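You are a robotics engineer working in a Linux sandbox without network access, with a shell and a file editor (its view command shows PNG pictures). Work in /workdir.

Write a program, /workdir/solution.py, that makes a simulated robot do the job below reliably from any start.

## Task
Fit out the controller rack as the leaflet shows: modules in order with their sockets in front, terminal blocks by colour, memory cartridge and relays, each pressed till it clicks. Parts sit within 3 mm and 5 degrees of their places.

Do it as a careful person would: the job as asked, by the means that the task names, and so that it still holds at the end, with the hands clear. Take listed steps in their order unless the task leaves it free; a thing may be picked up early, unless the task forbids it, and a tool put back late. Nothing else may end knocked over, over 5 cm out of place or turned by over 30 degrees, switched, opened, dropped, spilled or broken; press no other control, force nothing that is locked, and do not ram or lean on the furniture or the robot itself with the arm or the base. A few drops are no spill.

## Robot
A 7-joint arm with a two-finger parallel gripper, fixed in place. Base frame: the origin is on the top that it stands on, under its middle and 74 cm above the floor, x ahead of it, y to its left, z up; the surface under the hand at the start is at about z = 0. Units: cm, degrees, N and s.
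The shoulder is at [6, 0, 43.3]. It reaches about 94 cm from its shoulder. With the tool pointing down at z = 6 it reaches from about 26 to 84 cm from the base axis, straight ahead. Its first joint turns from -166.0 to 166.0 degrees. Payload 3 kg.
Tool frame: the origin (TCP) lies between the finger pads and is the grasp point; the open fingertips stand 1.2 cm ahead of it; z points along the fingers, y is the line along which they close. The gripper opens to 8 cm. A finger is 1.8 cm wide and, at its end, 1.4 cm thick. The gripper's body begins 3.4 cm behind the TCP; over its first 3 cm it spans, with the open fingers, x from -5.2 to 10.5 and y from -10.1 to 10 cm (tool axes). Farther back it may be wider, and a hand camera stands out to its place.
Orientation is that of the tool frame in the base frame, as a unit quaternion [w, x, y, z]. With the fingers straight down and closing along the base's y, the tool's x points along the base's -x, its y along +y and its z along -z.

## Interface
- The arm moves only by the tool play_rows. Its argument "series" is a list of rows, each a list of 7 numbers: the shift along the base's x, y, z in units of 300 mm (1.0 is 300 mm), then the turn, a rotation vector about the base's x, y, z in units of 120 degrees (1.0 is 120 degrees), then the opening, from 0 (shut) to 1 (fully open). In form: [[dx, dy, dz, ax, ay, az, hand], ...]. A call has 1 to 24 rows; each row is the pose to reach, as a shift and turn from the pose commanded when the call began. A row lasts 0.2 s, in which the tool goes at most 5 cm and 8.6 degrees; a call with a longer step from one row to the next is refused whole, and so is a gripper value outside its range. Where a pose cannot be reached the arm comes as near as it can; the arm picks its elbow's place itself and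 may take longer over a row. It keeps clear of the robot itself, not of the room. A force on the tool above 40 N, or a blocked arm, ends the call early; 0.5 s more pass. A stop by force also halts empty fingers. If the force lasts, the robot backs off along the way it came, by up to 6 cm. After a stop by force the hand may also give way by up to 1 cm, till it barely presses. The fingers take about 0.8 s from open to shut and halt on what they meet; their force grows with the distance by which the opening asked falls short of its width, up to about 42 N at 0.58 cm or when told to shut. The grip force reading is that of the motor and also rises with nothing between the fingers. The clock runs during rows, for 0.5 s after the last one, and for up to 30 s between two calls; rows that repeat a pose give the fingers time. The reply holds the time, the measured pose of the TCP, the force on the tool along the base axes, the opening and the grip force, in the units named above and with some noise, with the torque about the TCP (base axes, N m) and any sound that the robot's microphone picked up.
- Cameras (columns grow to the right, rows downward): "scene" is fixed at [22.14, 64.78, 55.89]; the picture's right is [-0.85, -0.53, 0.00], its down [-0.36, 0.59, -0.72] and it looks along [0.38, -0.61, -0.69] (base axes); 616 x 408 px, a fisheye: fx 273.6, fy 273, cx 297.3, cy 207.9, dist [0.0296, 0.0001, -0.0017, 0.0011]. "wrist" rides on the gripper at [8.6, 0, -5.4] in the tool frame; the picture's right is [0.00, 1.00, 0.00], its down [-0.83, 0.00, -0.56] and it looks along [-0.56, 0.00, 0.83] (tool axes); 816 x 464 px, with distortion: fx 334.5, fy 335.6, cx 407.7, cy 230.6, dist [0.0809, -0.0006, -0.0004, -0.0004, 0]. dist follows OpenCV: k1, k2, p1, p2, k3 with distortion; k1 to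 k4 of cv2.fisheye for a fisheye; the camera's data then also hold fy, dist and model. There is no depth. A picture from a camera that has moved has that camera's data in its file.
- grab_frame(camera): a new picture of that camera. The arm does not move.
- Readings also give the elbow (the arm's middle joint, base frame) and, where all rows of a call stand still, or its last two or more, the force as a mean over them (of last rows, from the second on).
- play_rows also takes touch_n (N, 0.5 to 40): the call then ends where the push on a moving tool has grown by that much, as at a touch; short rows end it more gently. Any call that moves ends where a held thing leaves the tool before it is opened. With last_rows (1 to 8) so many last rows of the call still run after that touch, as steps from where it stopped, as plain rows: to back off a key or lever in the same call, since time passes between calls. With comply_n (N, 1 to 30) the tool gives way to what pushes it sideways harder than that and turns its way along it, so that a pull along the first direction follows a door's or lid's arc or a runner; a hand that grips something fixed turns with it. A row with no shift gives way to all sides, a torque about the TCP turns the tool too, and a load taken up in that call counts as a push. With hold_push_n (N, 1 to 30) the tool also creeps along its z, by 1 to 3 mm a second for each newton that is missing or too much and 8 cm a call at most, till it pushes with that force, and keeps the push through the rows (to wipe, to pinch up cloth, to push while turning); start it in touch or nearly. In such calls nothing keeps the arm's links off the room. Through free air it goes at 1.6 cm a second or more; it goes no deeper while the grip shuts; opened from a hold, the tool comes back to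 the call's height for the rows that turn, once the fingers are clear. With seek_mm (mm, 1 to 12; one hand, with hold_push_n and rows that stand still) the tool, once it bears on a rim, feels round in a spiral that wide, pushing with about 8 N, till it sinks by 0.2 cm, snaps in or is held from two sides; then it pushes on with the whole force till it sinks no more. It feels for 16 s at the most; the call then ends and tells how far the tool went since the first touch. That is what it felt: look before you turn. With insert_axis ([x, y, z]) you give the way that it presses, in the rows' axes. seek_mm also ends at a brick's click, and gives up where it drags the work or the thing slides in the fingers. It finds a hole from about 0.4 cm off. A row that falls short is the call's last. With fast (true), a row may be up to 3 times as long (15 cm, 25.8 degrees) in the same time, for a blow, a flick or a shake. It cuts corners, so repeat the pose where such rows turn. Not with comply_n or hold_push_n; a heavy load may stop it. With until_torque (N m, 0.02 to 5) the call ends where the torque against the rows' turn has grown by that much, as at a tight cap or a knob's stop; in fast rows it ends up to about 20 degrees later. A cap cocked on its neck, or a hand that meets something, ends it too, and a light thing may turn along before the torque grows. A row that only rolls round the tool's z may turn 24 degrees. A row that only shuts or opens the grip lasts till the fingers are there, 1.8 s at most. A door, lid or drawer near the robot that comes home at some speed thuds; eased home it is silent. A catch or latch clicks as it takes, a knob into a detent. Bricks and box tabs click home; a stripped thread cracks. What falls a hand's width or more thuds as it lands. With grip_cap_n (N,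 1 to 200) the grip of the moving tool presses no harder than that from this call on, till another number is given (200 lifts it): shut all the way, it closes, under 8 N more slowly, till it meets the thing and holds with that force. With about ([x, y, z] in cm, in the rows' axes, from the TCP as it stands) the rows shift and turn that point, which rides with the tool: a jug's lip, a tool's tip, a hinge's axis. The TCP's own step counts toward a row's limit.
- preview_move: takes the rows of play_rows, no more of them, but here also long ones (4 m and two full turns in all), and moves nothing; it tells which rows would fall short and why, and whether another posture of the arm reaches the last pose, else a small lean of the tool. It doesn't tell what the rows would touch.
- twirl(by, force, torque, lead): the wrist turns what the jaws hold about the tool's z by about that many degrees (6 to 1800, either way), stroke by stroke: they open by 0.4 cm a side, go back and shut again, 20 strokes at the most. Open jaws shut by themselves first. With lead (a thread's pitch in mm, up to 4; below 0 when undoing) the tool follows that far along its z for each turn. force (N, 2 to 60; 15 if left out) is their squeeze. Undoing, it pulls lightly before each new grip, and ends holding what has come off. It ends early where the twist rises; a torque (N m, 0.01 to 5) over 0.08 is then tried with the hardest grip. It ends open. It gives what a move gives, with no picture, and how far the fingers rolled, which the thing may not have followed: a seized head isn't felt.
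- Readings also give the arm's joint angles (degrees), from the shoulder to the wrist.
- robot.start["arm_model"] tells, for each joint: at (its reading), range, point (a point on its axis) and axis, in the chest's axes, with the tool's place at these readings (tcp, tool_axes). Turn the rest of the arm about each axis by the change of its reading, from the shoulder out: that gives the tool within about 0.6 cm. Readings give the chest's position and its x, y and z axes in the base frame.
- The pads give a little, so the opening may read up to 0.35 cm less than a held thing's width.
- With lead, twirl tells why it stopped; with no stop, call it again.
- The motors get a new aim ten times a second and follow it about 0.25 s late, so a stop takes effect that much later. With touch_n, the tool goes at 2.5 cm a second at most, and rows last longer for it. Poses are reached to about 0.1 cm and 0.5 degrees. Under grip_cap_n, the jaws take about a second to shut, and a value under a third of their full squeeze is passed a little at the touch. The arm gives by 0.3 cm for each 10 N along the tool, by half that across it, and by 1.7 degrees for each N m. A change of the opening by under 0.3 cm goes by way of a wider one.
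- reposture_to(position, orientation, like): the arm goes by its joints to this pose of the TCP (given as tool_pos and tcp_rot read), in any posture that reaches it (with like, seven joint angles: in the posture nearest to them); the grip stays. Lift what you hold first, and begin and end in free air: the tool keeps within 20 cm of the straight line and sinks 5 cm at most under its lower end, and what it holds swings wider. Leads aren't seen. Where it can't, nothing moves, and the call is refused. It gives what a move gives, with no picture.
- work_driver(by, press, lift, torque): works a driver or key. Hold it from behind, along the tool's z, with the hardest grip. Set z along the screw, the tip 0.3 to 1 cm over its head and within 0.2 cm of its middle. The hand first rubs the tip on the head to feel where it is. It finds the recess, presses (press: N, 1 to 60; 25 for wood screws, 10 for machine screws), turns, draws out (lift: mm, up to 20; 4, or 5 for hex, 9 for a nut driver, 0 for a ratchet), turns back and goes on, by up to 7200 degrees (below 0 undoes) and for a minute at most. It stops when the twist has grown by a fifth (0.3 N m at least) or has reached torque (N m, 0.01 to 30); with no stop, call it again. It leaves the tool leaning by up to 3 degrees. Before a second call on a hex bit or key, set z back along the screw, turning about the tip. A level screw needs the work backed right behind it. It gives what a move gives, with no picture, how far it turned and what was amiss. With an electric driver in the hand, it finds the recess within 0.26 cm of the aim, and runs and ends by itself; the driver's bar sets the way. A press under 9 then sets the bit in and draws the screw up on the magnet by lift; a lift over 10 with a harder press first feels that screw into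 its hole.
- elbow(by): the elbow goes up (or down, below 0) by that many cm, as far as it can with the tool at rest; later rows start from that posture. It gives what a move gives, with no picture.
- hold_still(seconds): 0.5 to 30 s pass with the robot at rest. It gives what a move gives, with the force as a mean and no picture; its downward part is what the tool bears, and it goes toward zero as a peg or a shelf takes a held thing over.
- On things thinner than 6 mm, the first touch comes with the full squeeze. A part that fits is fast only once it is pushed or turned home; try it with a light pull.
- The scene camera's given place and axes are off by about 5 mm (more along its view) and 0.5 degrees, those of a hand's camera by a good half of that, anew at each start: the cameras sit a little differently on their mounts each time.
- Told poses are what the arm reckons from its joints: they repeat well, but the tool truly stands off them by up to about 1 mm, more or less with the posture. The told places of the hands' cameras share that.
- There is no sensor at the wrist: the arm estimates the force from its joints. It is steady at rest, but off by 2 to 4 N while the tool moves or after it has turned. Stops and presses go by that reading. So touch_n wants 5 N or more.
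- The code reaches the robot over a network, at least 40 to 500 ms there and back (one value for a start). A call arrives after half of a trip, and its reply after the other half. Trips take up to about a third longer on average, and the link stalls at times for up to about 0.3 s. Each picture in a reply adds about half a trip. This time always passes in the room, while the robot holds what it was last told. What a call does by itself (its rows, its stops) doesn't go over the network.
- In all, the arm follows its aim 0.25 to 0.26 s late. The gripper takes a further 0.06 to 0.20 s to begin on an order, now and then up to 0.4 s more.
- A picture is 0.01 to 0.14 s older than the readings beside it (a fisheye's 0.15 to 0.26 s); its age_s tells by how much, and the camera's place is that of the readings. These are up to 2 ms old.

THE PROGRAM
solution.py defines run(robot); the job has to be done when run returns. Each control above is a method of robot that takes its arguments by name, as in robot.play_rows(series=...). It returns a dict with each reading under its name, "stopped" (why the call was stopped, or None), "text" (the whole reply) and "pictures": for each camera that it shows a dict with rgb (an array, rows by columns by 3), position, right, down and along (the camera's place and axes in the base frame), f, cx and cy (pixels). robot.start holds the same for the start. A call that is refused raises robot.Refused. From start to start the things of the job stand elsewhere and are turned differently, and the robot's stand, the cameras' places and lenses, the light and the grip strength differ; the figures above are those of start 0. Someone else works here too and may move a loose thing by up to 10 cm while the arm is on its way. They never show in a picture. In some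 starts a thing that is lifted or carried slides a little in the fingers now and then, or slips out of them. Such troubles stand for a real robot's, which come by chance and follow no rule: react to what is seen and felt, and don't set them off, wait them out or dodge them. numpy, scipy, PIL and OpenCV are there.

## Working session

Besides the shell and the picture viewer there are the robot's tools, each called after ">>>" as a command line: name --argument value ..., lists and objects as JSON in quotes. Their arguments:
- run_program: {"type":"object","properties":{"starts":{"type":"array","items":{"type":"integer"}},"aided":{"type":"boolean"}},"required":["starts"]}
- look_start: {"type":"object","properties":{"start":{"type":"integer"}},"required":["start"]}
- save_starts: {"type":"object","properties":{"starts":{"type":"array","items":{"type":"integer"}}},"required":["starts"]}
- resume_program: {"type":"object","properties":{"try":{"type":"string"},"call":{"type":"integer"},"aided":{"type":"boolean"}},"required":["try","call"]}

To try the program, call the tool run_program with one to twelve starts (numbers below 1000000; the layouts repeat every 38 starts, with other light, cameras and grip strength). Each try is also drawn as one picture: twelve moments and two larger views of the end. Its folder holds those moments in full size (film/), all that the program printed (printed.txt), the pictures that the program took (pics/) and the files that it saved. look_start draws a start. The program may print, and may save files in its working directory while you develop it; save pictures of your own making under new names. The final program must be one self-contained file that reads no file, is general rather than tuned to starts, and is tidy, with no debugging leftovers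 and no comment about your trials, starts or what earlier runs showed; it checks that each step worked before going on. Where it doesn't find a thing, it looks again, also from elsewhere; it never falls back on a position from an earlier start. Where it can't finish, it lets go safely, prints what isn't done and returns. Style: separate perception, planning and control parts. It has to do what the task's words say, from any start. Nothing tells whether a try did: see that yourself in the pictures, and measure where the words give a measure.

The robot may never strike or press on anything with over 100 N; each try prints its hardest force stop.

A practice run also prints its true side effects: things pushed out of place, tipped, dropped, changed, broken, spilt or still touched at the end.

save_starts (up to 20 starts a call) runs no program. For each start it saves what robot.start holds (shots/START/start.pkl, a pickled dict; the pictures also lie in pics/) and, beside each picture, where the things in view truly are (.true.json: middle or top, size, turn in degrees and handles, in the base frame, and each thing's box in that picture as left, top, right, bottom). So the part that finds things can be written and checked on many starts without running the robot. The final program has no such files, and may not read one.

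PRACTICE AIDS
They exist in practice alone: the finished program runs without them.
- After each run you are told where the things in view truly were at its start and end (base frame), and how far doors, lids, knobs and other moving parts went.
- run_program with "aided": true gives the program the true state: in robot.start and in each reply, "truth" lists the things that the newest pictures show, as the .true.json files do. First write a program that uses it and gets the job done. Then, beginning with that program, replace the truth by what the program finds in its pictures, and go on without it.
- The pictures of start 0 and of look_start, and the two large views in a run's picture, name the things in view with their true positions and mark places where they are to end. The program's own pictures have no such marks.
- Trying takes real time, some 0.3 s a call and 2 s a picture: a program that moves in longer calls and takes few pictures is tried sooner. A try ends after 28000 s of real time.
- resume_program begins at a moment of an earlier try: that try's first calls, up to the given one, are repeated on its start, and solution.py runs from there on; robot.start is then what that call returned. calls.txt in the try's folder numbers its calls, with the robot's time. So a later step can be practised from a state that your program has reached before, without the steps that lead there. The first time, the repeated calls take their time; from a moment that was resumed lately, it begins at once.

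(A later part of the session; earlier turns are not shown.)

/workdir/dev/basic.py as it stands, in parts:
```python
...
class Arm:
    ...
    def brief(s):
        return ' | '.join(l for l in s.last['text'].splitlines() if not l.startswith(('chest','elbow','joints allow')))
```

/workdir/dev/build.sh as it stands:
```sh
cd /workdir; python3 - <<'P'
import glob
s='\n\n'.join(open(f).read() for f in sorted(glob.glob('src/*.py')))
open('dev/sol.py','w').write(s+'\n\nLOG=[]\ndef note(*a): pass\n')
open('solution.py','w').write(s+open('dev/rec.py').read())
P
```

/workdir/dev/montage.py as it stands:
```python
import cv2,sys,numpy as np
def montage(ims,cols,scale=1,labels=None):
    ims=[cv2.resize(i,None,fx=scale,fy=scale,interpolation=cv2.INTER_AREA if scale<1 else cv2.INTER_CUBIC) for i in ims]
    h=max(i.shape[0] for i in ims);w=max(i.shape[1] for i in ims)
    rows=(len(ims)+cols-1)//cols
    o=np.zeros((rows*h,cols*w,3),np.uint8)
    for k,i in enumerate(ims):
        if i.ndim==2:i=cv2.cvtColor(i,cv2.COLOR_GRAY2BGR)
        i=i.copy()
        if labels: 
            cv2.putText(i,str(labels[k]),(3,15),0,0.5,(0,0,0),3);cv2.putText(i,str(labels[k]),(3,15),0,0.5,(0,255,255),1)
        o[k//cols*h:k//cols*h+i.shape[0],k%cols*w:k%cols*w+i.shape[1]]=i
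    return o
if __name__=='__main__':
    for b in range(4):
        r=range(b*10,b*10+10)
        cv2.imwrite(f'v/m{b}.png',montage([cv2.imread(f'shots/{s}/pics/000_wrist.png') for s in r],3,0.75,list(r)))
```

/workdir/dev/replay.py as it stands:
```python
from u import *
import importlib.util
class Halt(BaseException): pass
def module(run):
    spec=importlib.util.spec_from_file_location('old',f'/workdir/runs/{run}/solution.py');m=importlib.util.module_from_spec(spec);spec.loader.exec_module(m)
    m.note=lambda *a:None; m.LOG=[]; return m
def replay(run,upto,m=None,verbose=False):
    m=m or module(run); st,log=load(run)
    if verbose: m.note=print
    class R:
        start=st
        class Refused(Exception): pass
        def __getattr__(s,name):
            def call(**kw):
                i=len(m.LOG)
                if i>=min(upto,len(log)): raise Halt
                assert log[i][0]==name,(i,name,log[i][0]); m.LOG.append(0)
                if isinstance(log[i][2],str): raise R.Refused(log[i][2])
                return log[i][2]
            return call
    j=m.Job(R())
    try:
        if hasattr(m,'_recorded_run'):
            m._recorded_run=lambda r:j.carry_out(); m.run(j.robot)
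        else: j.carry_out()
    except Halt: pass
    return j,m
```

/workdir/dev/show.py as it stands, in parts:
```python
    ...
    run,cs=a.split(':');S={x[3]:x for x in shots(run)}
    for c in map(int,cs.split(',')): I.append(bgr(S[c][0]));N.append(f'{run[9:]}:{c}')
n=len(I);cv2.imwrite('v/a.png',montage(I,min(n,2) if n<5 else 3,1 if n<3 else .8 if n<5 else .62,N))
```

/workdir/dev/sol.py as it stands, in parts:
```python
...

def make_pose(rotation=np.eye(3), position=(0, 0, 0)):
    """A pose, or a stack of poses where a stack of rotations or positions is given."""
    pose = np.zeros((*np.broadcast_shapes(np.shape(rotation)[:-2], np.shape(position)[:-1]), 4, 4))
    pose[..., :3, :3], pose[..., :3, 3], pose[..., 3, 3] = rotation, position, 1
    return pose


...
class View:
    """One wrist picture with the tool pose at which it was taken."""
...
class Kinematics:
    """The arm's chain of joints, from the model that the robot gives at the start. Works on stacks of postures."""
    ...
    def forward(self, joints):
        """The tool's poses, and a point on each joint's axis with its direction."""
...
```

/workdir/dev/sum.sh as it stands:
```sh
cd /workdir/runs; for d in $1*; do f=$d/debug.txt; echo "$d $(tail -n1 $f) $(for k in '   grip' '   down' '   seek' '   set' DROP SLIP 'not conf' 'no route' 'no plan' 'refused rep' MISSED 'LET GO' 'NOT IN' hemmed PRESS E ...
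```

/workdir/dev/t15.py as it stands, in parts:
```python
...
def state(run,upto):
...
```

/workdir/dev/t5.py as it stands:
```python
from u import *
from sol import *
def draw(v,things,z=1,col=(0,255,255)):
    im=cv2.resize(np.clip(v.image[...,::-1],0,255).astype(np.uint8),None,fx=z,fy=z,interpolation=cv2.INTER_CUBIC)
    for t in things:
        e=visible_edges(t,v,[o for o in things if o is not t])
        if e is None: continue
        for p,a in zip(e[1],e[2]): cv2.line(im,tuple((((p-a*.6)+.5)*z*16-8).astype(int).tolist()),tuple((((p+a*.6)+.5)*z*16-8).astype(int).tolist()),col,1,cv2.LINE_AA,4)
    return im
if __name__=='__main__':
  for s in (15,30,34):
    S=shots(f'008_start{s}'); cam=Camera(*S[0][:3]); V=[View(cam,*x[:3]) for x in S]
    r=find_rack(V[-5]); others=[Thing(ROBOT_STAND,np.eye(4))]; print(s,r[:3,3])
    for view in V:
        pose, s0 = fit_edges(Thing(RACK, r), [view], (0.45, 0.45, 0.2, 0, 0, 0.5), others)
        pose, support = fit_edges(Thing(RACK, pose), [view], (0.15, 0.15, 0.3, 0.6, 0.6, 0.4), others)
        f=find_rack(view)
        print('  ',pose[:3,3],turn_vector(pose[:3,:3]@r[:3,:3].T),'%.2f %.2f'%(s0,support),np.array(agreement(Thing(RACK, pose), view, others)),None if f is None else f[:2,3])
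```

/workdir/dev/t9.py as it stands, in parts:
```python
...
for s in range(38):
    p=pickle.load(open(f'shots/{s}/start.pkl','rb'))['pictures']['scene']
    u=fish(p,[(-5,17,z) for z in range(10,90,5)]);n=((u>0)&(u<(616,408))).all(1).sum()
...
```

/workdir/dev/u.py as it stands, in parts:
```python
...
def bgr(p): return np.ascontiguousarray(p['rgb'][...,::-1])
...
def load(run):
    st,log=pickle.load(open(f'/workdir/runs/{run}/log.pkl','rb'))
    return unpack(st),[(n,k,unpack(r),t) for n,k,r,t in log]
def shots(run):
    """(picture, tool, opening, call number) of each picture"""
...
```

>>> run_program --starts '[45,50,51,195,202,204,208,211,216,219,226,227]'

```text
start 45: the program ran to its end; ended at 782 s after 436 calls; force stops 0; side effects: none; picture: runs/021_start45/film.png
truly, at the start (base frame, cm): power supply module middle [39.8, -10.0, 3.1], turned -153.0 degrees; processor module middle [80.3, 28.3, 3.1], turned -121.0 degrees; input module middle [48.0, -6.5, 3.1], turned -113.0 degrees; output module middle [71.6, 27.1, 3.1], turned -118.0 degrees; safety module middle [69.7, 19.9, 3.1], turned 37.0 degrees; red terminal block middle [58.3, 32.8, 1.3], turned -137.0 degrees; blue terminal block middle [60.3, 39.7, 1.3], turned -142.0 degrees; green terminal block middle [46.9, 4.3, 1.3], turned -111.0 degrees; yellow terminal block middle [42.7, -0.3, 1.3], turned -125.0 degrees; memory cartridge middle [60.9, 12.5, 1.4], turned 100.0 degrees; relay middle [51.1, 8.0, 2.1], turned -139.0 degrees; relay middle [54.6, 4.0, 2.1], turned 72.0 degrees
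truly, at the end (base frame, cm): power supply module middle [59.7, 25.7, 4.5], turned -135.0 degrees; processor module middle [57.3, 23.3, 4.5], turned -135.0 degrees; input module middle [54.9, 20.9, 4.5], turned -135.0 degrees; output module middle [52.5, 18.5, 4.5], turned -135.0 degrees; safety module middle [50.1, 16.1, 4.5], turned -135.0 degrees; red terminal block middle [58.5, 26.9, 8.2], turned -135.0 degrees; blue terminal block middle [53.8, 22.1, 8.2], turned 46.0 degrees; green terminal block middle [51.3, 19.7, 8.2], turned -135.0 degrees; yellow terminal block middle [48.9, 17.3, 8.2], turned -135.0 degrees; memory cartridge middle [56.2, 24.5, 8.2], turned 45.0 degrees; relay middle [44.4, 10.5, 3.5], turned -135.0 degrees; relay middle [47.4, 13.4, 3.5], turned -135.0 degrees; leaflet middle [79.4, 4.7, 13.3], turned -136.0 degrees
All parts are fitted.

start 50: the program ran to its end; ended at 1256 s after 587 calls; force stops 0; side effects: none; picture: runs/021_start50/film.png
truly, at the start (base frame, cm): power supply module middle [37.0, 10.6, 3.1], turned -88.0 degrees; processor module middle [29.4, 67.4, 3.1], turned -56.0 degrees; input module middle [34.5, 18.8, 3.1], turned -75.0 degrees; output module middle [31.4, 56.2, 3.1], turned -96.0 degrees; safety module middle [32.8, 50.3, 3.1], turned -70.0 degrees; red terminal block middle [33.9, 61.3, 1.3], turned -114.0 degrees; blue terminal block middle [8.3, 69.2, 1.3], turned 91.0 degrees; green terminal block middle [35.5, 24.8, 1.3], turned 10.0 degrees; yellow terminal block middle [16.9, 22.9, 1.3], turned -120.0 degrees; memory cartridge middle [36.2, 43.3, 1.4], turned 53.0 degrees; relay middle [34.0, 34.9, 2.1], turned 125.0 degrees; relay middle [39.3, 37.9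, 2.1], turned -63.0 degrees; leaflet middle [55.6, 35.5, 13.3], turned -82.0 degrees
truly, at the end (base frame, cm): power supply module middle [24.0, 50.4, 4.5], turned -90.0 degrees; processor module middle [24.0, 47.0, 4.5], turned -90.0 degrees; input module middle [24.0, 43.6, 4.5], turned -90.0 degrees; output module middle [24.0, 40.2, 4.5], turned -90.0 degrees; safety module middle [24.0, 36.8, 4.5], turned -90.0 degrees; red terminal block middle [22.4, 50.4, 8.2], turned 90.0 degrees; blue terminal block middle [22.4, 43.6, 8.2], turned 90.0 degrees; green terminal block middle [22.4, 40.2, 8.2], turned 90.0 degrees; yellow terminal block middle [22.4, 36.8, 8.2], turned -90.0 degrees; memory cartridge middle [6.0, 49.0, 1.1], turned 90.0 degrees; relay middle [34.1, 34.9, 2.1], turned 127.0 degrees; relay middle [39.3, 37.9, 2.1], turned -63.0 degrees
Stopped: could not fit the memory cartridge.
Not fitted: memory cartridge, relay K1, relay K2.

start 51: the program ran to its end; ended at 738 s after 411 calls; force stops 0; side effects: none; picture: runs/021_start51/film.png
truly, at the start (base frame, cm): power supply module middle [32.1, 20.8, 3.1], turned -56.0 degrees; processor module middle [26.7, 81.8, 3.1], turned -104.0 degrees; input module middle [29.0, 29.3, 3.1], turned -37.0 degrees; output module middle [32.8, 61.3, 3.1], turned -83.0 degrees; safety module middle [32.5, 55.3, 3.1], turned -86.0 degrees; red terminal block middle [26.5, 68.0, 1.3], turned 154.0 degrees; blue terminal block middle [13.8, 73.5, 1.3], turned -81.0 degrees; green terminal block middle [11.3, 42.4, 1.3], turned -62.0 degrees; yellow terminal block middle [17.4, 32.9, 1.3], turned -92.0 degrees; memory cartridge middle [33.4, 50.6, 1.4], turned 60.0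 degrees; relay middle [34.9, 42.6, 2.1], turned -72.0 degrees; relay middle [35.4, 33.2, 2.1], turned -137.0 degrees; leaflet middle [53.4, 53.8, 13.3], turned -82.0 degrees
truly, at the end (base frame, cm): power supply module middle [24.0, 60.4, 4.5], turned -90.0 degrees; processor module middle [24.0, 57.0, 4.5], turned -90.0 degrees; input module middle [24.0, 53.6, 4.5], turned -90.0 degrees; output module middle [24.0, 50.2, 4.5], turned -90.0 degrees; safety module middle [24.0, 46.8, 4.5], turned -90.0 degrees; red terminal block middle [22.4, 60.4, 8.2], turned -90.0 degrees; blue terminal block middle [22.4, 53.7, 8.2], turned -90.0 degrees; green terminal block middle [22.4, 50.2, 8.2], turned -90.0 degrees; yellow terminal block middle [22.4, 46.9, 8.2], turned -90.0 degrees; memory cartridge middle [22.4, 57.0, 8.3], turned 90.0 degrees; relay middle [24.0, 38.8, 3.5], turned 90.0 degrees; relay middle [24.0, 43.0, 3.5], turned 90.0 degrees; leaflet middle [53.4, 53.8, 13.3], turned -82.0 degrees
All parts are fitted.

start 195: the program ran to its end; ended at 959 s after 454 calls; force stops 0; side effects: none; picture: runs/021_start195/film.png
truly, at the start (base frame, cm): power supply module middle [23.2, 15.4, 3.1], turned -83.0 degrees; processor module middle [33.2, 61.1, 3.1], turned -78.0 degrees; input module middle [23.0, 21.9, 3.1], turned -113.0 degrees; output module middle [24.6, 58.7, 3.1], turned -121.0 degrees; safety module middle [28.0, 41.1, 3.1], turned 73.0 degrees; red terminal block middle [2.6, 47.1, 1.3], turned 24.0 degrees; blue terminal block middle [14.5, 65.4, 1.3], turned -104.0 degrees; green terminal block middle [9.4, 27.3, 1.3], turned -95.0 degrees; yellow terminal block middle [17.9, 8.5, 1.3], turned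 -109.0 degrees; memory cartridge middle [27.3, 52.5, 1.4], turned 131.0 degrees; relay middle [25.4, 34.8, 2.1], turned -94.0 degrees; relay middle [29.3, 29.9, 2.1], turned 127.0 degrees; leaflet middle [45.5, 27.2, 13.3], turned -95.0 degrees
truly, at the end (base frame, cm): power supply module middle [19.0, 50.4, 4.5], turned -90.0 degrees; processor module middle [19.0, 47.0, 4.5], turned -90.0 degrees; input module middle [19.0, 43.6, 4.5], turned -90.0 degrees; output module middle [19.0, 40.2, 4.5], turned -90.0 degrees; safety module middle [19.0, 36.8, 4.5], turned -90.0 degrees; red terminal block middle [17.4, 50.5, 8.2], turned 90.0 degrees; blue terminal block middle [17.4, 43.7, 8.2], turned -90.0 degrees; green terminal block middle [17.4, 40.2, 8.2], turned -90.0 degrees; yellow terminal block middle [17.4, 36.9, 8.2], turned -90.0 degrees; memory cartridge middle [17.4, 47.1, 8.3], turned -90.0 degrees; relay middle [19.0, 28.8, 3.5], turned -90.0 degrees; relay middle [19.0, 33.0, 3.5], turned -90.0 degrees; leaflet middle [45.5, 27.2, 13.3], turned -95.0 degrees
All parts are fitted.

start 202: the program ran to its end; ended at 771 s after 397 calls; force stops 0; side effects: none; picture: runs/021_start202/film.png
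truly, at the start (base frame, cm): power supply module middle [37.0, 10.6, 3.1], turned -88.0 degrees; processor module middle [29.4, 67.4, 3.1], turned -56.0 degrees; input module middle [34.5, 18.8, 3.1], turned -75.0 degrees; output module middle [31.4, 56.2, 3.1], turned -96.0 degrees; safety module middle [32.8, 50.3, 3.1], turned -70.0 degrees; red terminal block middle [33.9, 61.3, 1.3], turned -114.0 degrees; blue terminal block middle [8.3, 69.2, 1.3], turned 91.0 degrees; green terminal block middle [35.5, 24.8, 1.3], turned 10.0 degrees; yellow terminal block middle [16.9, 22.9, 1.3], turned -120.0 degrees; memory cartridge middle [36.2, 43.3, 1.4], turned 53.0 degrees; relay middle [34.0, 34.9, 2.1], turned 125.0 degrees; relay middle [39.3, 37.9, 2.1], turned -63.0 degrees
truly, at the end (base frame, cm): power supply module middle [24.0, 50.4, 4.5], turned -90.0 degrees; processor module middle [24.0, 47.0, 4.5], turned -90.0 degrees; input module middle [24.0, 43.6, 4.5], turned -90.0 degrees; output module middle [24.0, 40.2, 4.5], turned -90.0 degrees; safety module middle [24.0, 36.8, 4.5], turned -90.0 degrees; red terminal block middle [22.4, 50.4, 8.2], turned 90.0 degrees; blue terminal block middle [22.4, 43.6, 8.2], turned 90.0 degrees; green terminal block middle [22.4, 40.2, 8.2], turned 90.0 degrees; yellow terminal block middle [22.4, 36.8, 8.2], turned -90.0 degrees; memory cartridge middle [22.4, 47.1, 8.2], turned 90.0 degrees; relay middle [24.0, 33.0, 3.5], turned -90.0 degrees; relay middle [24.0, 28.8, 3.5], turned -90.0 degrees; leaflet middle [55.6, 35.5, 13.3], turned -82.0 degrees
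All parts are fitted.

start 204: the program ran to its end; ended at 1556 s after 591 calls; force stops 0; side effects: none; picture: runs/021_start204/film.png
truly, at the start (base frame, cm): power supply module middle [30.5, 23.8, 3.1], turned -114.0 degrees; processor module middle [32.0, 80.6, 3.1], turned -60.0 degrees; input module middle [27.0, 33.3, 3.1], turned -85.0 degrees; output module middle [33.0, 68.9, 3.1], turned -93.0 degrees; safety module middle [32.3, 62.3, 3.1], turned -88.0 degrees; red terminal block middle [14.9, 58.1, 1.3], turned 146.0 degrees; blue terminal block middle [7.2, 76.0, 1.3], turned -103.0 degrees; green terminal block middle [11.9, 41.5, 1.3], turned -93.0 degrees; yellow terminal block middle [19.0, 19.9, 1.3], turned -77.0 degrees; memory cartridge middle [34.6, 45.6, 1.4], turned 57.0 degrees; relay middle [37.2, 50.1, 2.1], turned -90.0 degrees; relay middle [34.8, 32.2, 2.1], turned -180.0 degrees; leaflet middle [53.5, 52.5, 13.3], turned -80.0 degrees
truly, at the end (base frame, cm): power supply module middle [24.0, 60.5, 4.5], turned -90.0 degrees; processor module middle [3.0, 56.0, 3.1], turned 90.0 degrees; input module middle [27.0, 33.3, 3.1], turned -85.0 degrees; output module middle [33.0, 68.9, 3.1], turned -93.0 degrees; safety module middle [32.3, 62.3, 3.1], turned -88.0 degrees; red terminal block middle [9.5, 62.8, 0.8], turned -5.0 degrees; blue terminal block middle [7.2, 76.0, 1.3], turned -103.0 degrees; green terminal block middle [5.3, 46.8, 1.3], turned -99.0 degrees; yellow terminal block middle [19.0, 19.9, 1.3], turned -77.0 degrees; memory cartridge middle [34.6, 45.6, 1.4], turned 57.0 degrees; relay middle [37.2, 50.1, 2.1], turned -90.0 degrees; relay middle [34.8, 32.2, 2.1], turned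 -180.0 degrees
Stopped: could not fit the processor module.
Not fitted: processor module, input module, output module, safety module, red terminal block, blue terminal block, green terminal block, yellow terminal block, memory cartridge, relay K1, relay K2.

start 208: the simulator could not run this start; take another

start 211: the program ran to its end; ended at 630 s after 388 calls; force stops 0; side effects: none; picture: runs/021_start211/film.png
truly, at the start (base frame, cm): power supply module middle [39.6, 31.4, 3.1], turned -84.0 degrees; processor module middle [38.7, 75.3, 3.1], turned -105.0 degrees; input module middle [28.6, 31.5, 3.1], turned -71.0 degrees; output module middle [28.6, 73.1, 3.1], turned -97.0 degrees; safety module middle [35.7, 62.0, 3.1], turned -89.0 degrees; red terminal block middle [13.1, 68.4, 1.3], turned -58.0 degrees; blue terminal block middle [22.5, 73.1, 1.3], turned 41.0 degrees; green terminal block middle [14.7, 32.3, 1.3], turned -58.0 degrees; yellow terminal block middle [17.4, 23.8, 1.3], turned -90.0 degrees; memory cartridge middle [36.1, 52.8, 1.4], turned -96.0 degrees; relay middle [39.2, 48.6, 2.1], turned -105.0 degrees; relay middle [37.2, 41.8, 2.1], turned -109.0 degrees; leaflet middle [56.3, 39.8, 13.3], turned -86.0 degrees
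truly, at the end (base frame, cm): power supply module middle [24.0, 60.4, 4.5], turned -91.0 degrees; processor module middle [24.0, 57.0, 4.5], turned -90.0 degrees; input module middle [24.0, 53.6, 4.5], turned -90.0 degrees; output module middle [24.0, 50.2, 4.5], turned -90.0 degrees; safety module middle [24.0, 46.8, 4.5], turned -90.0 degrees; red terminal block middle [22.4, 60.4, 8.2], turned -90.0 degrees; blue terminal block middle [22.4, 53.6, 8.2], turned -90.0 degrees; green terminal block middle [22.4, 50.2, 8.2], turned -90.0 degrees; yellow terminal block middle [22.4, 46.9, 8.2], turned -90.0 degrees; memory cartridge middle [22.4, 57.1, 8.3], turned -90.0 degrees; relay middle [24.0, 43.0, 3.5], turned -90.0 degrees; relay middle [24.0, 38.8, 3.5], turned -90.0 degrees; leaflet middle [56.3, 39.8, 13.3], turned -86.0 degrees
All parts are fitted.

start 216: the program ran to its end; ended at 699 s after 358 calls; force stops 0; side effects: plc cpu was dropped, not set down; plc output was dropped, not set down; picture: runs/021_start216/film.png
truly, at the start (base frame, cm): power supply module middle [43.3, 26.6, 3.1], turned -89.0 degrees; processor module middle [31.6, 79.7, 3.1], turned -88.0 degrees; input module middle [28.4, 30.3, 3.1], turned -82.0 degrees; output module middle [28.4, 70.8, 3.1], turned -81.0 degrees; safety module middle [37.9, 67.0, 3.1], turned 6.0 degrees; red terminal block middle [17.2, 57.8, 1.3], turned -79.0 degrees; blue terminal block middle [20.1, 72.5, 1.3], turned 6.0 degrees; green terminal block middle [11.1, 31.7, 1.3], turned -99.0 degrees; yellow terminal block middle [25.4, 21.8, 1.3], turned -58.0 degrees; memory cartridge middle [37.9, 54.6, 1.4], turned -74.0 degrees; relay middle [38.1, 47.4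, 2.1], turned 163.0 degrees; relay middle [37.1, 38.3, 2.1], turned -74.0 degrees; leaflet middle [52.3, 61.7, 13.3], turned -87.0 degrees
truly, at the end (base frame, cm): power supply module middle [24.0, 60.4, 4.5], turned -90.0 degrees; processor module middle [24.0, 57.0, 4.5], turned -90.0 degrees; input module middle [24.0, 53.6, 4.5], turned -90.0 degrees; output module middle [24.0, 50.2, 4.5], turned -90.0 degrees; safety module middle [24.0, 46.8, 4.5], turned -90.0 degrees; red terminal block middle [22.4, 60.4, 8.2], turned 90.0 degrees; blue terminal block middle [45.5, 86.1, 0.8], turned 54.0 degrees; green terminal block middle [22.4, 50.2, 8.2], turned -90.0 degrees; yellow terminal block middle [22.4, 46.8, 8.2], turned -90.0 degrees; memory cartridge middle [37.9, 54.6, 1.4], turned -74.0 degrees; relay middle [38.1, 47.4, 2.1], turned 163.0 degrees; leaflet middle [52.3, 61.7, 13.3], turned -87.0 degrees
Stopped: could not fit the blue terminal block.
Not fitted: blue terminal block, memory cartridge, relay K1, relay K2.

start 219: the program ran to its end; ended at 1004 s after 471 calls; force stops 0; side effects: none; picture: runs/021_start219/film.png
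truly, at the start (base frame, cm): power supply module middle [31.1, 0.4, 3.1], turned -84.0 degrees; processor module middle [69.2, 46.4, 3.1], turned -100.0 degrees; input module middle [38.4, 6.0, 3.1], turned -134.0 degrees; output module middle [70.0, 25.5, 3.1], turned -124.0 degrees; safety module middle [64.5, 19.0, 3.1], turned -140.0 degrees; red terminal block middle [58.7, 40.2, 1.3], turned 54.0 degrees; blue terminal block middle [73.6, 35.8, 1.3], turned 127.0 degrees; green terminal block middle [28.5, 12.2, 1.3], turned -141.0 degrees; yellow terminal block middle [24.7, 9.1, 1.3], turned -148.0 degrees; memory cartridge middle [57.8, 12.2, 1.4], turned -18.0 degrees; relay middle [53.5, 10.1, 2.1], turned -158.0 degrees; relay middle [47.2, 4.3, 2.1], turned -141.0 degrees; leaflet middle [72.4, 4.2, 13.3], turned -138.0 degrees
truly, at the end (base frame, cm): power supply module middle [56.1, 29.3, 4.5], turned -135.0 degrees; processor module middle [53.7, 26.9, 4.5], turned -135.0 degrees; input module middle [51.3, 24.5, 4.5], turned -135.0 degrees; output module middle [48.9, 22.1, 4.5], turned -135.0 degrees; safety module middle [46.5, 19.7, 4.5], turned -135.0 degrees; red terminal block middle [55.0, 30.4, 8.2], turned 45.0 degrees; blue terminal block middle [50.2, 25.6, 8.2], turned 45.0 degrees; green terminal block middle [47.8, 23.3, 8.2], turned -135.0 degrees; yellow terminal block middle [45.4, 20.8, 8.2], turned -135.0 degrees; memory cartridge middle [52.7, 28.1, 8.3], turned -135.0 degrees; relay middle [43.9, 17.0, 3.5], turned -135.0 degrees; relay middle [40.9, 14.0, 3.5], turned 45.0 degrees; leaflet middle [72.4, 4.2, 13.3], turned -138.0 degrees
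All parts are fitted.

start 226: the program ran to its end; ended at 552 s after 253 calls; force stops 0; side effects: none; picture: runs/021_start226/film.png
truly, at the start (base frame, cm): power supply module middle [22.7, 27.8, 3.1], turned -147.0 degrees; processor module middle [81.9, 36.2, 3.1], turned 159.0 degrees; input module middle [31.2, 26.4, 3.1], turned -175.0 degrees; output module middle [70.8, 26.2, 3.1], turned 130.0 degrees; safety module middle [61.5, 24.2, 3.1], turned 180.0 degrees; red terminal block middle [57.6, 52.4, 1.3], turned -153.0 degrees; blue terminal block middle [64.8, 42.5, 1.3], turned -159.0 degrees; green terminal block middle [32.3, 40.8, 1.3], turned -154.0 degrees; yellow terminal block middle [25.6, 38.4, 1.3], turned 33.0 degrees; memory cartridge middle [51.6, 22.6, 1.4], turned -118.0 degrees; relay middle [44.3, 28.6, 2.1], turned -153.0 degrees; relay middle [37.2, 25.0, 2.1], turned -31.0 degrees
truly, at the end (base frame, cm): power supply module middle [60.4, 36.0, 4.5], turned 180.0 degrees; processor module middle [57.0, 36.0, 4.5], turned -180.0 degrees; input module middle [49.7, 37.3, 3.5], turned -93.0 degrees; output module middle [70.8, 26.2, 3.1], turned 130.0 degrees; safety module middle [61.5, 24.2, 3.1], turned 180.0 degrees; red terminal block middle [57.6, 52.4, 1.3], turned -153.0 degrees; blue terminal block middle [64.8, 42.5, 1.3], turned -159.0 degrees; green terminal block middle [32.3, 40.8, 1.3], turned -154.0 degrees; yellow terminal block middle [25.5, 38.5, 1.3], turned 34.0 degrees; memory cartridge middle [51.6, 22.6, 1.4], turned -118.0 degrees; relay middle [44.3, 28.6, 2.1], turned -153.0 degrees; relay middle [37.2, 25.0, 2.1], turned -31.0 degrees; leaflet middle [52.4,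 7.4, 13.3], turned 172.0 degrees
Stopped: could not fit the input module.
Not fitted: input module, output module, safety module, red terminal block, blue terminal block, green terminal block, yellow terminal block, memory cartridge, relay K1, relay K2.

start 227: the program ran to its end; ended at 634 s after 297 calls; force stops 0; side effects: plc cpu was dropped, not set down; plc safety was dropped, not set down; picture: runs/021_start227/film.png
truly, at the start (base frame, cm): power supply module middle [33.2, 22.2, 3.1], turned 76.0 degrees; processor module middle [35.2, 77.4, 3.1], turned -68.0 degrees; input module middle [33.4, 30.0, 3.1], turned -85.0 degrees; output module middle [27.6, 71.0, 3.1], turned -90.0 degrees; safety module middle [33.6, 64.3, 3.1], turned -93.0 degrees; red terminal block middle [17.1, 70.1, 1.3], turned -123.0 degrees; blue terminal block middle [20.9, 76.0, 1.3], turned -87.0 degrees; green terminal block middle [20.8, 33.3, 1.3], turned -91.0 degrees; yellow terminal block middle [27.1, 19.7, 1.3], turned -89.0 degrees; memory cartridge middle [34.2, 47.4, 1.4], turned 165.0 degrees; relay middle [38.5, 51.4, 2.1], turned 3.0 degrees; relay middle [39.0, 42.9, 2.1], turned -50.0 degrees
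truly, at the end (base frame, cm): power supply module middle [24.0, 60.4, 4.5], turned -90.0 degrees; processor module middle [24.0, 57.0, 4.5], turned -90.0 degrees; input module middle [24.0, 53.6, 4.5], turned -90.0 degrees; output module middle [24.0, 50.2, 4.5], turned -90.0 degrees; safety module middle [24.0, 46.8, 4.5], turned -90.0 degrees; red terminal block middle [16.9, 86.1, 0.8], turned -75.0 degrees; blue terminal block middle [22.4, 53.6, 8.2], turned -90.0 degrees; green terminal block middle [22.4, 50.2, 8.2], turned -90.0 degrees; yellow terminal block middle [22.4, 46.8, 8.2], turned -90.0 degrees; memory cartridge middle [34.2, 47.4, 1.4], turned 165.0 degrees; relay middle [38.5, 51.4, 2.1], turned 3.0 degrees; relay middle [39.0, 42.9, 2.1], turned -50.0 degrees
Stopped: could not fit the red terminal block.
Not fitted: red terminal block, memory cartridge, relay K1, relay K2.
```

```bash
cd /workdir && sh dev/build.sh; sh dev/sum.sh 021 2>/dev/null; cat > dev/brief.sh <<'E'
# brief.sh RUN FROMLINE COUNT
grep -v "^look\|  rack\|slid?\|swing short\|row.*touch\]" /workdir/runs/$1/debug.txt | sed 's/  */ /g; s/\[ /[/g; s/ \]/]/g; s/-0\. /0 /g; s/\. / /g; s/\.\]/]/g; s/ terminal block//; s/ module//' | tail -n ${2:-40} | head -n ${3:-1000} | cut -c1-150
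E
sh dev/brief.sh 021_start50 34
```

```text
021_start195 real 1138 cpu 153 calls 454 grip=25 down=12 set=3 DROP=7 SLIP=10 
021_start202 real 876 cpu 73 calls 397 grip=21 down=12 set=2 DROP=7 SLIP=7 refused rep=2 out of reach=1 
021_start204 real 2032 cpu 271 calls 591 grip=16 down=23 seek=22 set=7 DROP=7 SLIP=7 not conf=4 LET GO=1 
021_start211 real 779 cpu 62 calls 388 grip=23 down=12 set=4 DROP=7 SLIP=7 
021_start216 real 885 cpu 114 calls 358 grip=22 down=8 set=5 DROP=7 SLIP=9 no plan=15 
021_start219 real 1092 cpu 108 calls 471 grip=29 down=12 set=6 DROP=7 SLIP=11 no route=3 
021_start226 real 798 cpu 189 calls 253 grip=7 down=2 set=1 DROP=4 SLIP=4 
021_start227 real 740 cpu 83 calls 297 grip=14 down=8 seek=1 DROP=6 SLIP=6 no plan=15 refused rep=1 
021_start45 real 995 cpu 120 calls 436 grip=24 down=12 set=5 DROP=7 SLIP=7 
021_start50 real 1452 cpu 259 calls 587 grip=33 down=9 set=15 DROP=7 SLIP=10 not conf=4 refused rep=1 
021_start51 real 860 cpu 64 calls 411 grip=23 down=13 set=3 DROP=7 SLIP=8 refused rep=1 
 set [0.05 0.02 0.01] [1.1 -0.2 0.3]
plan memory cartridge 21.3 False [-0.7 0 1.71] [0 -1 0] [1 0 0] 2.2 [90 35 0 135 0 10 0]
plan memory cartridge 21.3 False [-0.7 0 1.71] [0 -1 0] [1 0 0] 2.2 [90 35 0 135 0 10 -1]
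 grip 1.13 1.20 [0.02 -0.01 0.01] [0.2 0.4 1.9]
deliver memory cartridge 21.4 False [6.06 48.66 4.01] [90 41 0 132 0 7 0]
 in hand 1.71 [-0.03 0.01 0] [-0.01 0.01 0.01]
 set [-0.02 0.02 0.02] [0.5 -0.6 0.3]
plan memory cartridge 21.3 False [-0.7 0 1.71] [0 -1 0] [1 0 0] 2.2 [90 35 0 135 0 10 0]
plan memory cartridge 21.3 False [-0.7 0 1.71] [0 -1 0] [1 0 0] 2.2 [90 35 0 135 0 10 -1]
 grip 1.13 1.20 [0.05 0 -0.03] [0 0.3 2.7]
deliver memory cartridge 21.4 False [6.06 48.67 3.97] [90 41 0 132 0 7 0]
 in hand 1.71 [-0.01 0.01 0] [-0.01 -0.01 0.02]
 set [0.02 0.04 0.05] [1.5 1.2 0.5]
plan memory cartridge 21.3 False [-0.7 0 1.71] [0 -1 0] [1 0 0] 2.2 [90 35 0 135 0 10 0]
plan memory cartridge 21.3 False [-0.7 0 1.71] [0 -1 0] [1 0 0] 2.2 [90 35 0 134 0 10 -1]
 grip 1.13 1.20 [-0.05 0.01 0.01] [0.2 -0.6 1.6]
deliver memory cartridge 21.4 False [6.06 48.68 4.01] [90 41 0 132 0 7 0]
 in hand 1.79 [0 0.01 0.06] [0.03 0.22 0.02]
 set [0 0.01 -0.02] [-0.8 1.5 1.5]
plan memory cartridge 21.3 False [-0.7 0 1.71] [0 -1 0] [1 0 0] 2.2 [90 35 0 135 0 10 0]
plan memory cartridge 21.3 False [-0.7 0 1.71] [0 -1 0] [1 0 0] 2.2 [90 35 0 135 0 10 -1]
 grip 1.13 1.20 [0.05 0.05 -0.02] [-1 -0.7 1.4]
deliver memory cartridge 21.4 False [6.06 48.72 3.98] [90 41 0 132 0 7 0]
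 in hand 1.84 [0.01 0.01 0] [0 0.06 0.01]
 set [-0.03 -0.04 0.02] [0.3 1.4 2]
plan memory cartridge 21.3 False [-0.7 0 1.71] [0 -1 0] [1 0 0] 2.2 [90 35 0 135 0 10 0]
plan memory cartridge 21.3 False [-0.7 0 1.71] [0 -1 0] [1 0 0] 2.2 [90 35 0 135 0 10 -1]
 grip 1.13 1.20 [0.05 0 0.02] [-0.3 1.3 -0.2]
deliver memory cartridge 21.4 False [6.06 48.67 4.02] [90 41 0 132 0 7 0]
 in hand 1.71 [0.02 0.01 0] [-0.01 -0.1 0.02]
 set [-0.02 0.05 0.02] [0 0.1 0.7]
# Stopped: could not fit the memory cartridge.
# Not fitted: memory cartridge, relay K1, relay K2.
real 1452 cpu 259 calls 587
```

```bash
cd /workdir && sh dev/brief.sh 021_start204 24 22; echo; sh dev/brief.sh 021_start226 100 16; grep "^look" runs/021_start204/debug.txt | tail -4;  grep "^look" runs/021_start226/debug.txt | tail -3; grep "^rack" runs/021_start204/debug.txt; grep "  rack" runs/021_start204/debug.txt | sed -n '1,4p;20,23p'
```

```text
plan processor 0.2 True [0 -0.01 5.2] [0 -1 0] [0 0 -1] 6.8 [93 36 0 122 0 22 3]
plan processor 0.2 True [0 -0.01 5.2] [0 -1 0] [0 0 -1] 6.8 [93 36 0 122 0 22 3]
 grip 5.77 5.81 [-0.02 -0.04 0.01] [-1.8 1.4 0.8]
deliver processor 0.1 True [24 56.95 14.01] [72 35 0 116 0 29 -18]
 in hand 1.60 [0.06 0.02 0.05] [-0.04 -0.22 0.09]
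 down [0 0.08 0.66] [-2.6 0.2 12.7] 0
 [569 play_rows: went: [0.23, 0.07, 0.0]]
 seek [0.23 0.15 0.65] [-3.9 0.9 9.5] 0
deliver processor 0.0 True [24.02 57.01 14.05] [72 35 0 115 0 29 -18]
 in hand 1.57 [0.01 0 -0] [-0.03 -0.05 0.06]
 down [0 0.09 0.63] [0 -3.2 13.4] 0
 [576 play_rows: went: [0.21, 0.07, 0.0]]
 seek [0.24 0.18 0.66] [-1.7 0.1 7.1] 0
deliver processor 0.0 True [24.02 57.02 14.05] [73 35 0 115 0 29 -18]
 in hand 1.56 [0 0 -0] [0 0.06 0.03]
 down [0 0.1 0.62] [-0.9 -1.5 14.2] 0
 [583 play_rows: went: [0.22, 0.07, 0.0]]
 seek [0.24 0.17 0.64] [-2.2 2.5 9.4] 0
deliver processor 9.6 False [3.02 56.01 7.45] [93 41 0 120 0 19 3]
 in hand 1.63 [0 0 -0] [0.06 -0.04 -0.03]
 set [0.02 -0.01 0] [0.3 -0.4 -1.2]
# Stopped: could not fit the processor.

deliver processor 12.1 False [32.01 55.08 7.94] [70 66 -1 67 -13 86 -16]
 in hand 1.79 [0 0.01 -0] [0.07 0 -0.08]
 set [-0.01 -0.05 -0.01] [-1.7 0.9 0.8]
plan processor 0.7 True [0 -0.01 5.2] [0 1 0] [0 0 -1] 6.8 [64 40 0 114 0 26 -26]
plan processor 0.3 True [0 -0.01 5.2] [0 1 0] [0 0 -1] 6.8 [64 40 0 114 0 26 -26]
 grip 5.77 5.81 [0.01 0.02 -0.01] [0.3 1.2 2.5]
deliver processor 0.3 True [57 36.02 14.01] [35 39 0 109 0 32 -145]
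 in hand 1.84 [-0.01 0.01 -0.01] [-0.17 -0.02 -0.02]
 down [0.02 -0.02 0.42] [-1.9 -3.1 7.3] 0
 [73 play_rows: heard: snap]
 push [0.03 -0.02 0.05] [-6 -5 14.2] 1
plan input 1.8 True [0 -0.01 5.8] [0 1 0] [0 0 -1] 6.8 [46 20 0 159 0 2 -139]
plan input 1.7 True [0 -0.01 5.8] [0 1 0] [0 0 -1] 6.8 [46 20 0 159 0 2 -139]
 grip 5.75 5.81 [-0.01 -0.01 -0.02] [-1.5 0 0.8]
deliver input 0.4 True [53.62 36.02 14.6] [37 35 0 116 0 30 -143]
DROP at [51.82 35.99 14.64]
look 566 [24.01 56.95 14.08]
look 573 [24.04 57.   14.05]
look 580 [24.02 57.01 14.05]
look 588 [ 2.98 56.02  7.45]
look 245 [48.99 38.52  9.57]
look 249 [43.18 38.47  7.14]
look 253 [48.93 38.51  9.57]
rack 6 [24.01 50.   -0.  ] leaflet [43.94 50.74  0.54]
  rack 0.95 [ 0. -0. -0.]
  rack 0.95 [ 0.01 -0.04 -0.  ]
  rack 0.94 [ 0.02 -0.02  0.01]
  rack 0.96 [-0.01 -0.01  0.  ]
  rack 0.94 [-0.02  0.01  0.01]
  rack 0.95 [-0.01 -0.04  0.01]
  rack 0.95 [-0.03  0.01  0.01]
  rack 0.94 [-0.01  0.02  0.02]
```

```bash
cd /workdir && grep "^look" runs/021_start204/debug.txt | tail -5 | head -1; grep "record proc" runs/021_start204/debug.txt | cut -c1-100 | head -20; sh dev/brief.sh 021_start226 84 14; cat > dev/t23.py <<'E'
# t23.py RUN:call,call ...: pictures with the believed scene drawn in
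from t15 import *
from t5 import *
I=[];N=[]
for a in sys.argv[1:]:
    run,cs=a.split(':');S={x[3]:x for x in shots(run)};K=sorted(S)
    for c in map(int,cs.split(',')):
        c=min(K,key=lambda k:abs(k-c))
        j=state(run,K[min(K.index(c)+1,len(K)-1)]);v=View(j.camera,*S[c][:3])
        I.append(draw(v,[p for p in j.scene.parts if p.pose is not None and not p.seated]));N.append(f'{run[9:]}:{c}')
n=len(I);cv2.imwrite('v/a.png',montage(I,min(n,2) if n<5 else 3,1 if n<3 else .8 if n<5 else .62,N))
E
python3 dev/t23.py 021_start204:560,566 021_start226:245,249
```

```text
look 559 [ 2.94 55.95 10.85]
record processor module 1.76 74 [32.   80.52  3.1 ] [  0.   0. -60.]
record processor module 1.73 27 [ 2.97 54.77  3.1 ] [   0.   -0. -180.]
record processor module 1.52 43 [ 9.2 55.7  2.9] [70. 68. 68.]
record processor module 1.59 15 [ 9.12 55.7   2.89] [ 68. -71. -71.]
record processor module 1.48 37 [ 6.35 54.68  1.6 ] [-124.    8.  124.]
record processor module 1.19 77 [17.68 52.39  2.94] [-113.  -23. -136.]
record processor module 1.31 26 [18.1  52.16  2.6 ] [ 64.  63. -50.]
record processor module 1.64 15 [17.94 52.38  2.52] [-103.  -17. -137.]
record processor module 1.32 25 [18.17 52.16  2.65] [ 63.  63. -50.]
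record processor module 1.64 15 [17.94 52.38  2.5 ] [ 134.   12. -102.]
record processor module 1.36 48 [ 7.1 58.2  1.6] [ 114.   24. -114.]
record processor module 1.72 15 [ 7.31 58.15  2.28] [ 116.   41. -123.]
record processor module 1.17 83 [ 3.25 34.96  2.9 ] [85. 36. 36.]
record processor module 1.21 41 [ 2.98 34.96  3.1 ] [   0.    0. -134.]
record processor module 1.18 95 [22.63 56.78  6.05] [82. 89. 54.]
record processor module 1.28 301 [-13.1   78.16   3.1 ] [ 0. -0. 12.]
record processor module 1.21 149 [18.78 58.97  2.28] [-75. -59. -75.]
record processor module 1.16 97 [22.19 57.07  5.79] [85. 83. 58.]
record processor module 1.19 92 [22.66 57.04  5.37] [78. 77. 63.]
record processor module 1.06 61 [23.23 56.92  5.46] [ 79. -83. -62.]
SLIPPED input [51.84 35.93 18.65] 0.0
record input 1.57 46 [49.28 54.8 1.6] [57 -76 57]
plan input 9.7 True [1.46 -0.01 3.25] [0 1 0] [-0.86 0 -0.52] 6.8 [27 56 19 109 -24 -9 -15]
plan input 9.4 True [1.46 -0.01 3.25] [0 1 0] [-0.86 0 -0.52] 6.8 [27 56 19 109 -24 -9 -15]
 grip 5.75 5.81 [-0.04 0.04 0.05] [0 -0.2 -1]
deliver input 8.3 True [52.11 36.02 12.04] [101 73 -43 125 50 -24 -141]
 in hand 1.76 [-0.02 0.02 0] [-0.14 0.09 0.13]
 [107 play_rows: the forearm leant on something, up to 22 N]
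 [108 play_rows: the forearm leant on something, up to 21 N]
deliver input 7.6 True [52.12 36.04 12.07] [101 73 -43 125 49 -24 -140]
DROP at [52.12 36.09 12.09]
SLIPPED input [52.12 36.06 16.07] 0.0
record input 1.75 25 [53.62 36.07 4.91] [0 2 180]
plan input 0.3 True [0 -0.01 5.2] [0 -1 0] [0 0 -1] 6.8 [38 38 0 114 -2 29 40]
```

View /workdir/v/a.png

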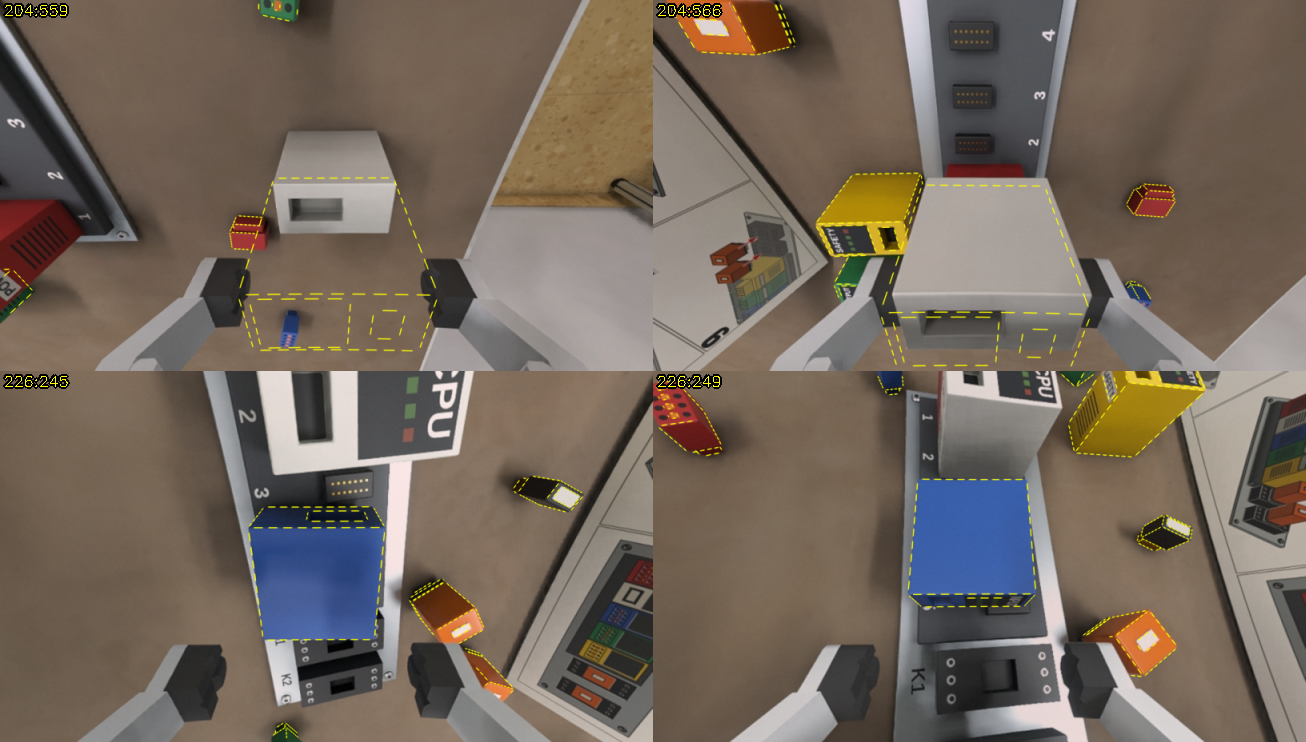

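```bash
cd /workdir && grep -l "leant" runs/*/debug.txt; grep -h "^   \[" runs/0[12]*/debug.txt | sed 's/.*[0-9] [a-z_]*: //; s/[0-9.-]\+//g' | sort | uniq -c | sort -rn | cut -c1-170 | head -24; sh dev/brief.sh 021_start226 14 10; cat > dev/t24.py <<'E'
from t15 import *
from sol import *
run='021_start226'; st,log=load(run); j=state(run,106)
for c in (105,106,107): 
    r=log[c][2]
    if 'joint angles' in r:
        q=np.array([r['joint angles']]); T,P,A=j.kinematics.forward(q); print(c+1,q,r['tool_pos'],r['contact_force'],r['elbow']); print(P[0].round(1).tolist())
print(st['arm_model']['point'],st['arm_model']['at'],st['arm_model']['tcp'])
E
python3 dev/t24.py; ls runs/021_start226/film; sed -n 107p runs/021_start226/calls.txt
```

```text
runs/021_start226/debug.txt
    502 heard: snap]
    136    [ refused reposture_to: it found no way there; nothing moved]
     87 stops so far: , the hardest at  N]
     43 heard: thud]
     32 the tool went since the first touch: [, , ] | heard: snap | stopped in row : it sank and bears again, or is held from two sides; the commanded pose is now the mea
     29 went: [, , ]]
     29 stopped in row : touch]
     28 out of reach, approached as far as the arm can: row  (row : the arm would meet the robot's body; short by  cm and  degrees)]
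     23 stopped: the held thing left the tool; reset]
     19 row : touch]
     16 row : the held thing left the tool; reset]
     13 went: [, , ] | heard: snap | row : sank; reset]
     10 heard: pop]
      7 the tool went since the first touch: [, , ] | stopped in row : it sank and bears again, or is held from two sides; the commanded pose is now the measured one]
      6 heard: thud | stopped: the held thing left the tool; reset]
      4 stops so far: , the hardest at  N | row : touch]
      4 heard: snap | stops so far: , the hardest at  N]
      2 the forearm leant on something, up to  N]
      1 stopped: the held thing left the tool; the commanded pose is now the measured one]
      1 out of reach, approached as far as the arm can: row  (row : joint ,  at its end ( is at the shoulder); short by  cm and  degrees)]
      1 out of reach, approached as far as the arm can: row  (row : joint  at its end ( is at the shoulder); short by  cm and  degrees)]
      1 heard: snap | stops so far: , the hardest at  N | row : touch]
      1 heard: pop | stops so far: , the hardest at  N | stopped: the force on the tool passed its limit at  N (the readings are from after the stop); reset]
record input 1.72 15 [49.71 37.3 3.49] [120 8 120]
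plan input 22.5 False [0.6 -0.01 3.06] [0 1 0] [-0.99 0 0.14] 6.8 [46 40 -2 115 -25 30 -112]
record input 1.70 14 [49.65 37.29 3.51] [122 -16 -123]
plan input 12.8 True [-0.47 -0.01 5.05] [0 1 0] [0.57 0 -0.82] 6.8 [59 43 -2 122 -100 50 -31]
record input 1.71 15 [49.73 37.29 3.53] [120 8 120]
plan input 22.5 False [0.6 -0.01 3.06] [0 1 0] [-0.99 0 0.14] 6.8 [46 40 -2 115 -25 30 -112]
record input 1.67 14 [49.67 37.3 3.51] [122 -16 -123]
plan input 12.8 True [-0.47 -0.01 5.05] [0 1 0] [0.57 0 -0.82] 6.8 [59 43 -2 122 -100 51 -31]
record input 1.71 15 [49.74 37.29 3.51] [120 8 120]
plan input 22.5 False [0.6 -0.01 3.06] [0 1 0] [-0.99 0 0.14] 6.8 [46 40 -2 115 -25 30 -111]
107 [[  99.4   82.4  -40.3  117.5   53.4  -24.1 -138.2]] [52.33, 36.06, 6.25] [0.2, -2.6, 0.4] [6.01, 32.61, 41.19]
[[6.0, -0.0, 43.3], [6.0, -0.0, 43.3], [0.9, 30.9, 47.5], [6.0, 32.6, 41.2], [31.2, 30.2, 11.2], [31.2, 30.2, 11.2], [43.8, 36.0, 11.4]]
108 [[ 101.4   71.6  -43.7  126.2   48.4  -24.  -140.3]] [52.13, 36.07, 13.01] [0.5, -2.3, -1.6] [5.3, 32.41, 47.62]
[[6.0, -0.0, 43.3], [6.0, -0.0, 43.3], [0.1, 29.4, 53.3], [5.3, 32.4, 47.6], [30.9, 30.4, 18.0], [30.9, 30.4, 18.0], [43.6, 36.0, 18.2]]
[[6.0, 0.0, 0.0], [6.0, 0.0, 0.0], [6.79, 3.19, 31.43], [8.77, 11.15, 30.58], [15.16, 36.79, 1.52], [15.16, 36.79, 1.52], [17.29, 45.34, -9.18]] [76.07, 5.96, -0.06, 143.87, 0.01, 30.13, 76.01] [17.29, 45.34, -19.18]
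00_0s.png
01_24s.png
02_64s.png
03_89s.png
04_119s.png
05_149s.png
06_190s.png
07_237s.png
08_295s.png
09_354s.png
10_451s.png
11_552s.png
107 217.1 s play_rows
```

```bash
cd /workdir && cat >> dev/t24.py <<'E'
q=np.array([log[106][2]['joint angles']]); T,P,A=j.kinematics.forward(q); print(A[0].round(2).tolist())
E
python3 dev/t24.py | tail -1; cat > dev/t25.py <<'E'
# arm balls drawn in the start's scene picture
from u import *
from sol import *
I=[]
for s in (0,2,7,13):
    st=pickle.load(open(f'shots/{s}/start.pkl','rb')); p=st['pictures']['scene']; K=Kinematics(st)
    T,P,A=K.forward(np.array([st['joint angles']]));T,P,A=T[0],P[0],A[0]
    def pr(Xs):
        d=(np.array(Xs)-p['position'])@np.array([p['right'],p['down'],p['along']]).T
        return cv2.fisheye.projectPoints(d[None].astype(float),np.zeros(3),np.zeros(3),np.array([[p['f'],0,p['cx']],[0,p['fy'],p['cy']],[0,0,1.]]),np.array(p['dist'],float))[0][0]
    im=bgr(p).copy()
    for k,u in zip(range(-12,13,4),pr([P[5]+k*A[5] for k in range(-12,13,4)])): cv2.circle(im,tuple(u.astype(int).tolist()),2,(0,0,255),-1); cv2.putText(im,str(k),tuple(u.astype(int).tolist()),0,.4,(255,0,0))
    I.append(im)
I+=[cv2.resize(cv2.imread(f'runs/021_start226/film/{n}.png'),(616,408)) for n in ('05_149s','06_190s')]
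cv2.imwrite('v/a.png',montage(I,3,0.8))
E
python3 dev/t25.py
```

```text
[[0.0, 0.0, 1.0], [-0.99, -0.16, 0.0], [-0.16, 0.98, 0.13], [-0.77, -0.04, -0.64], [0.63, -0.27, -0.73], [-0.34, 0.75, -0.57], [0.86, 0.0, -0.51]]
```

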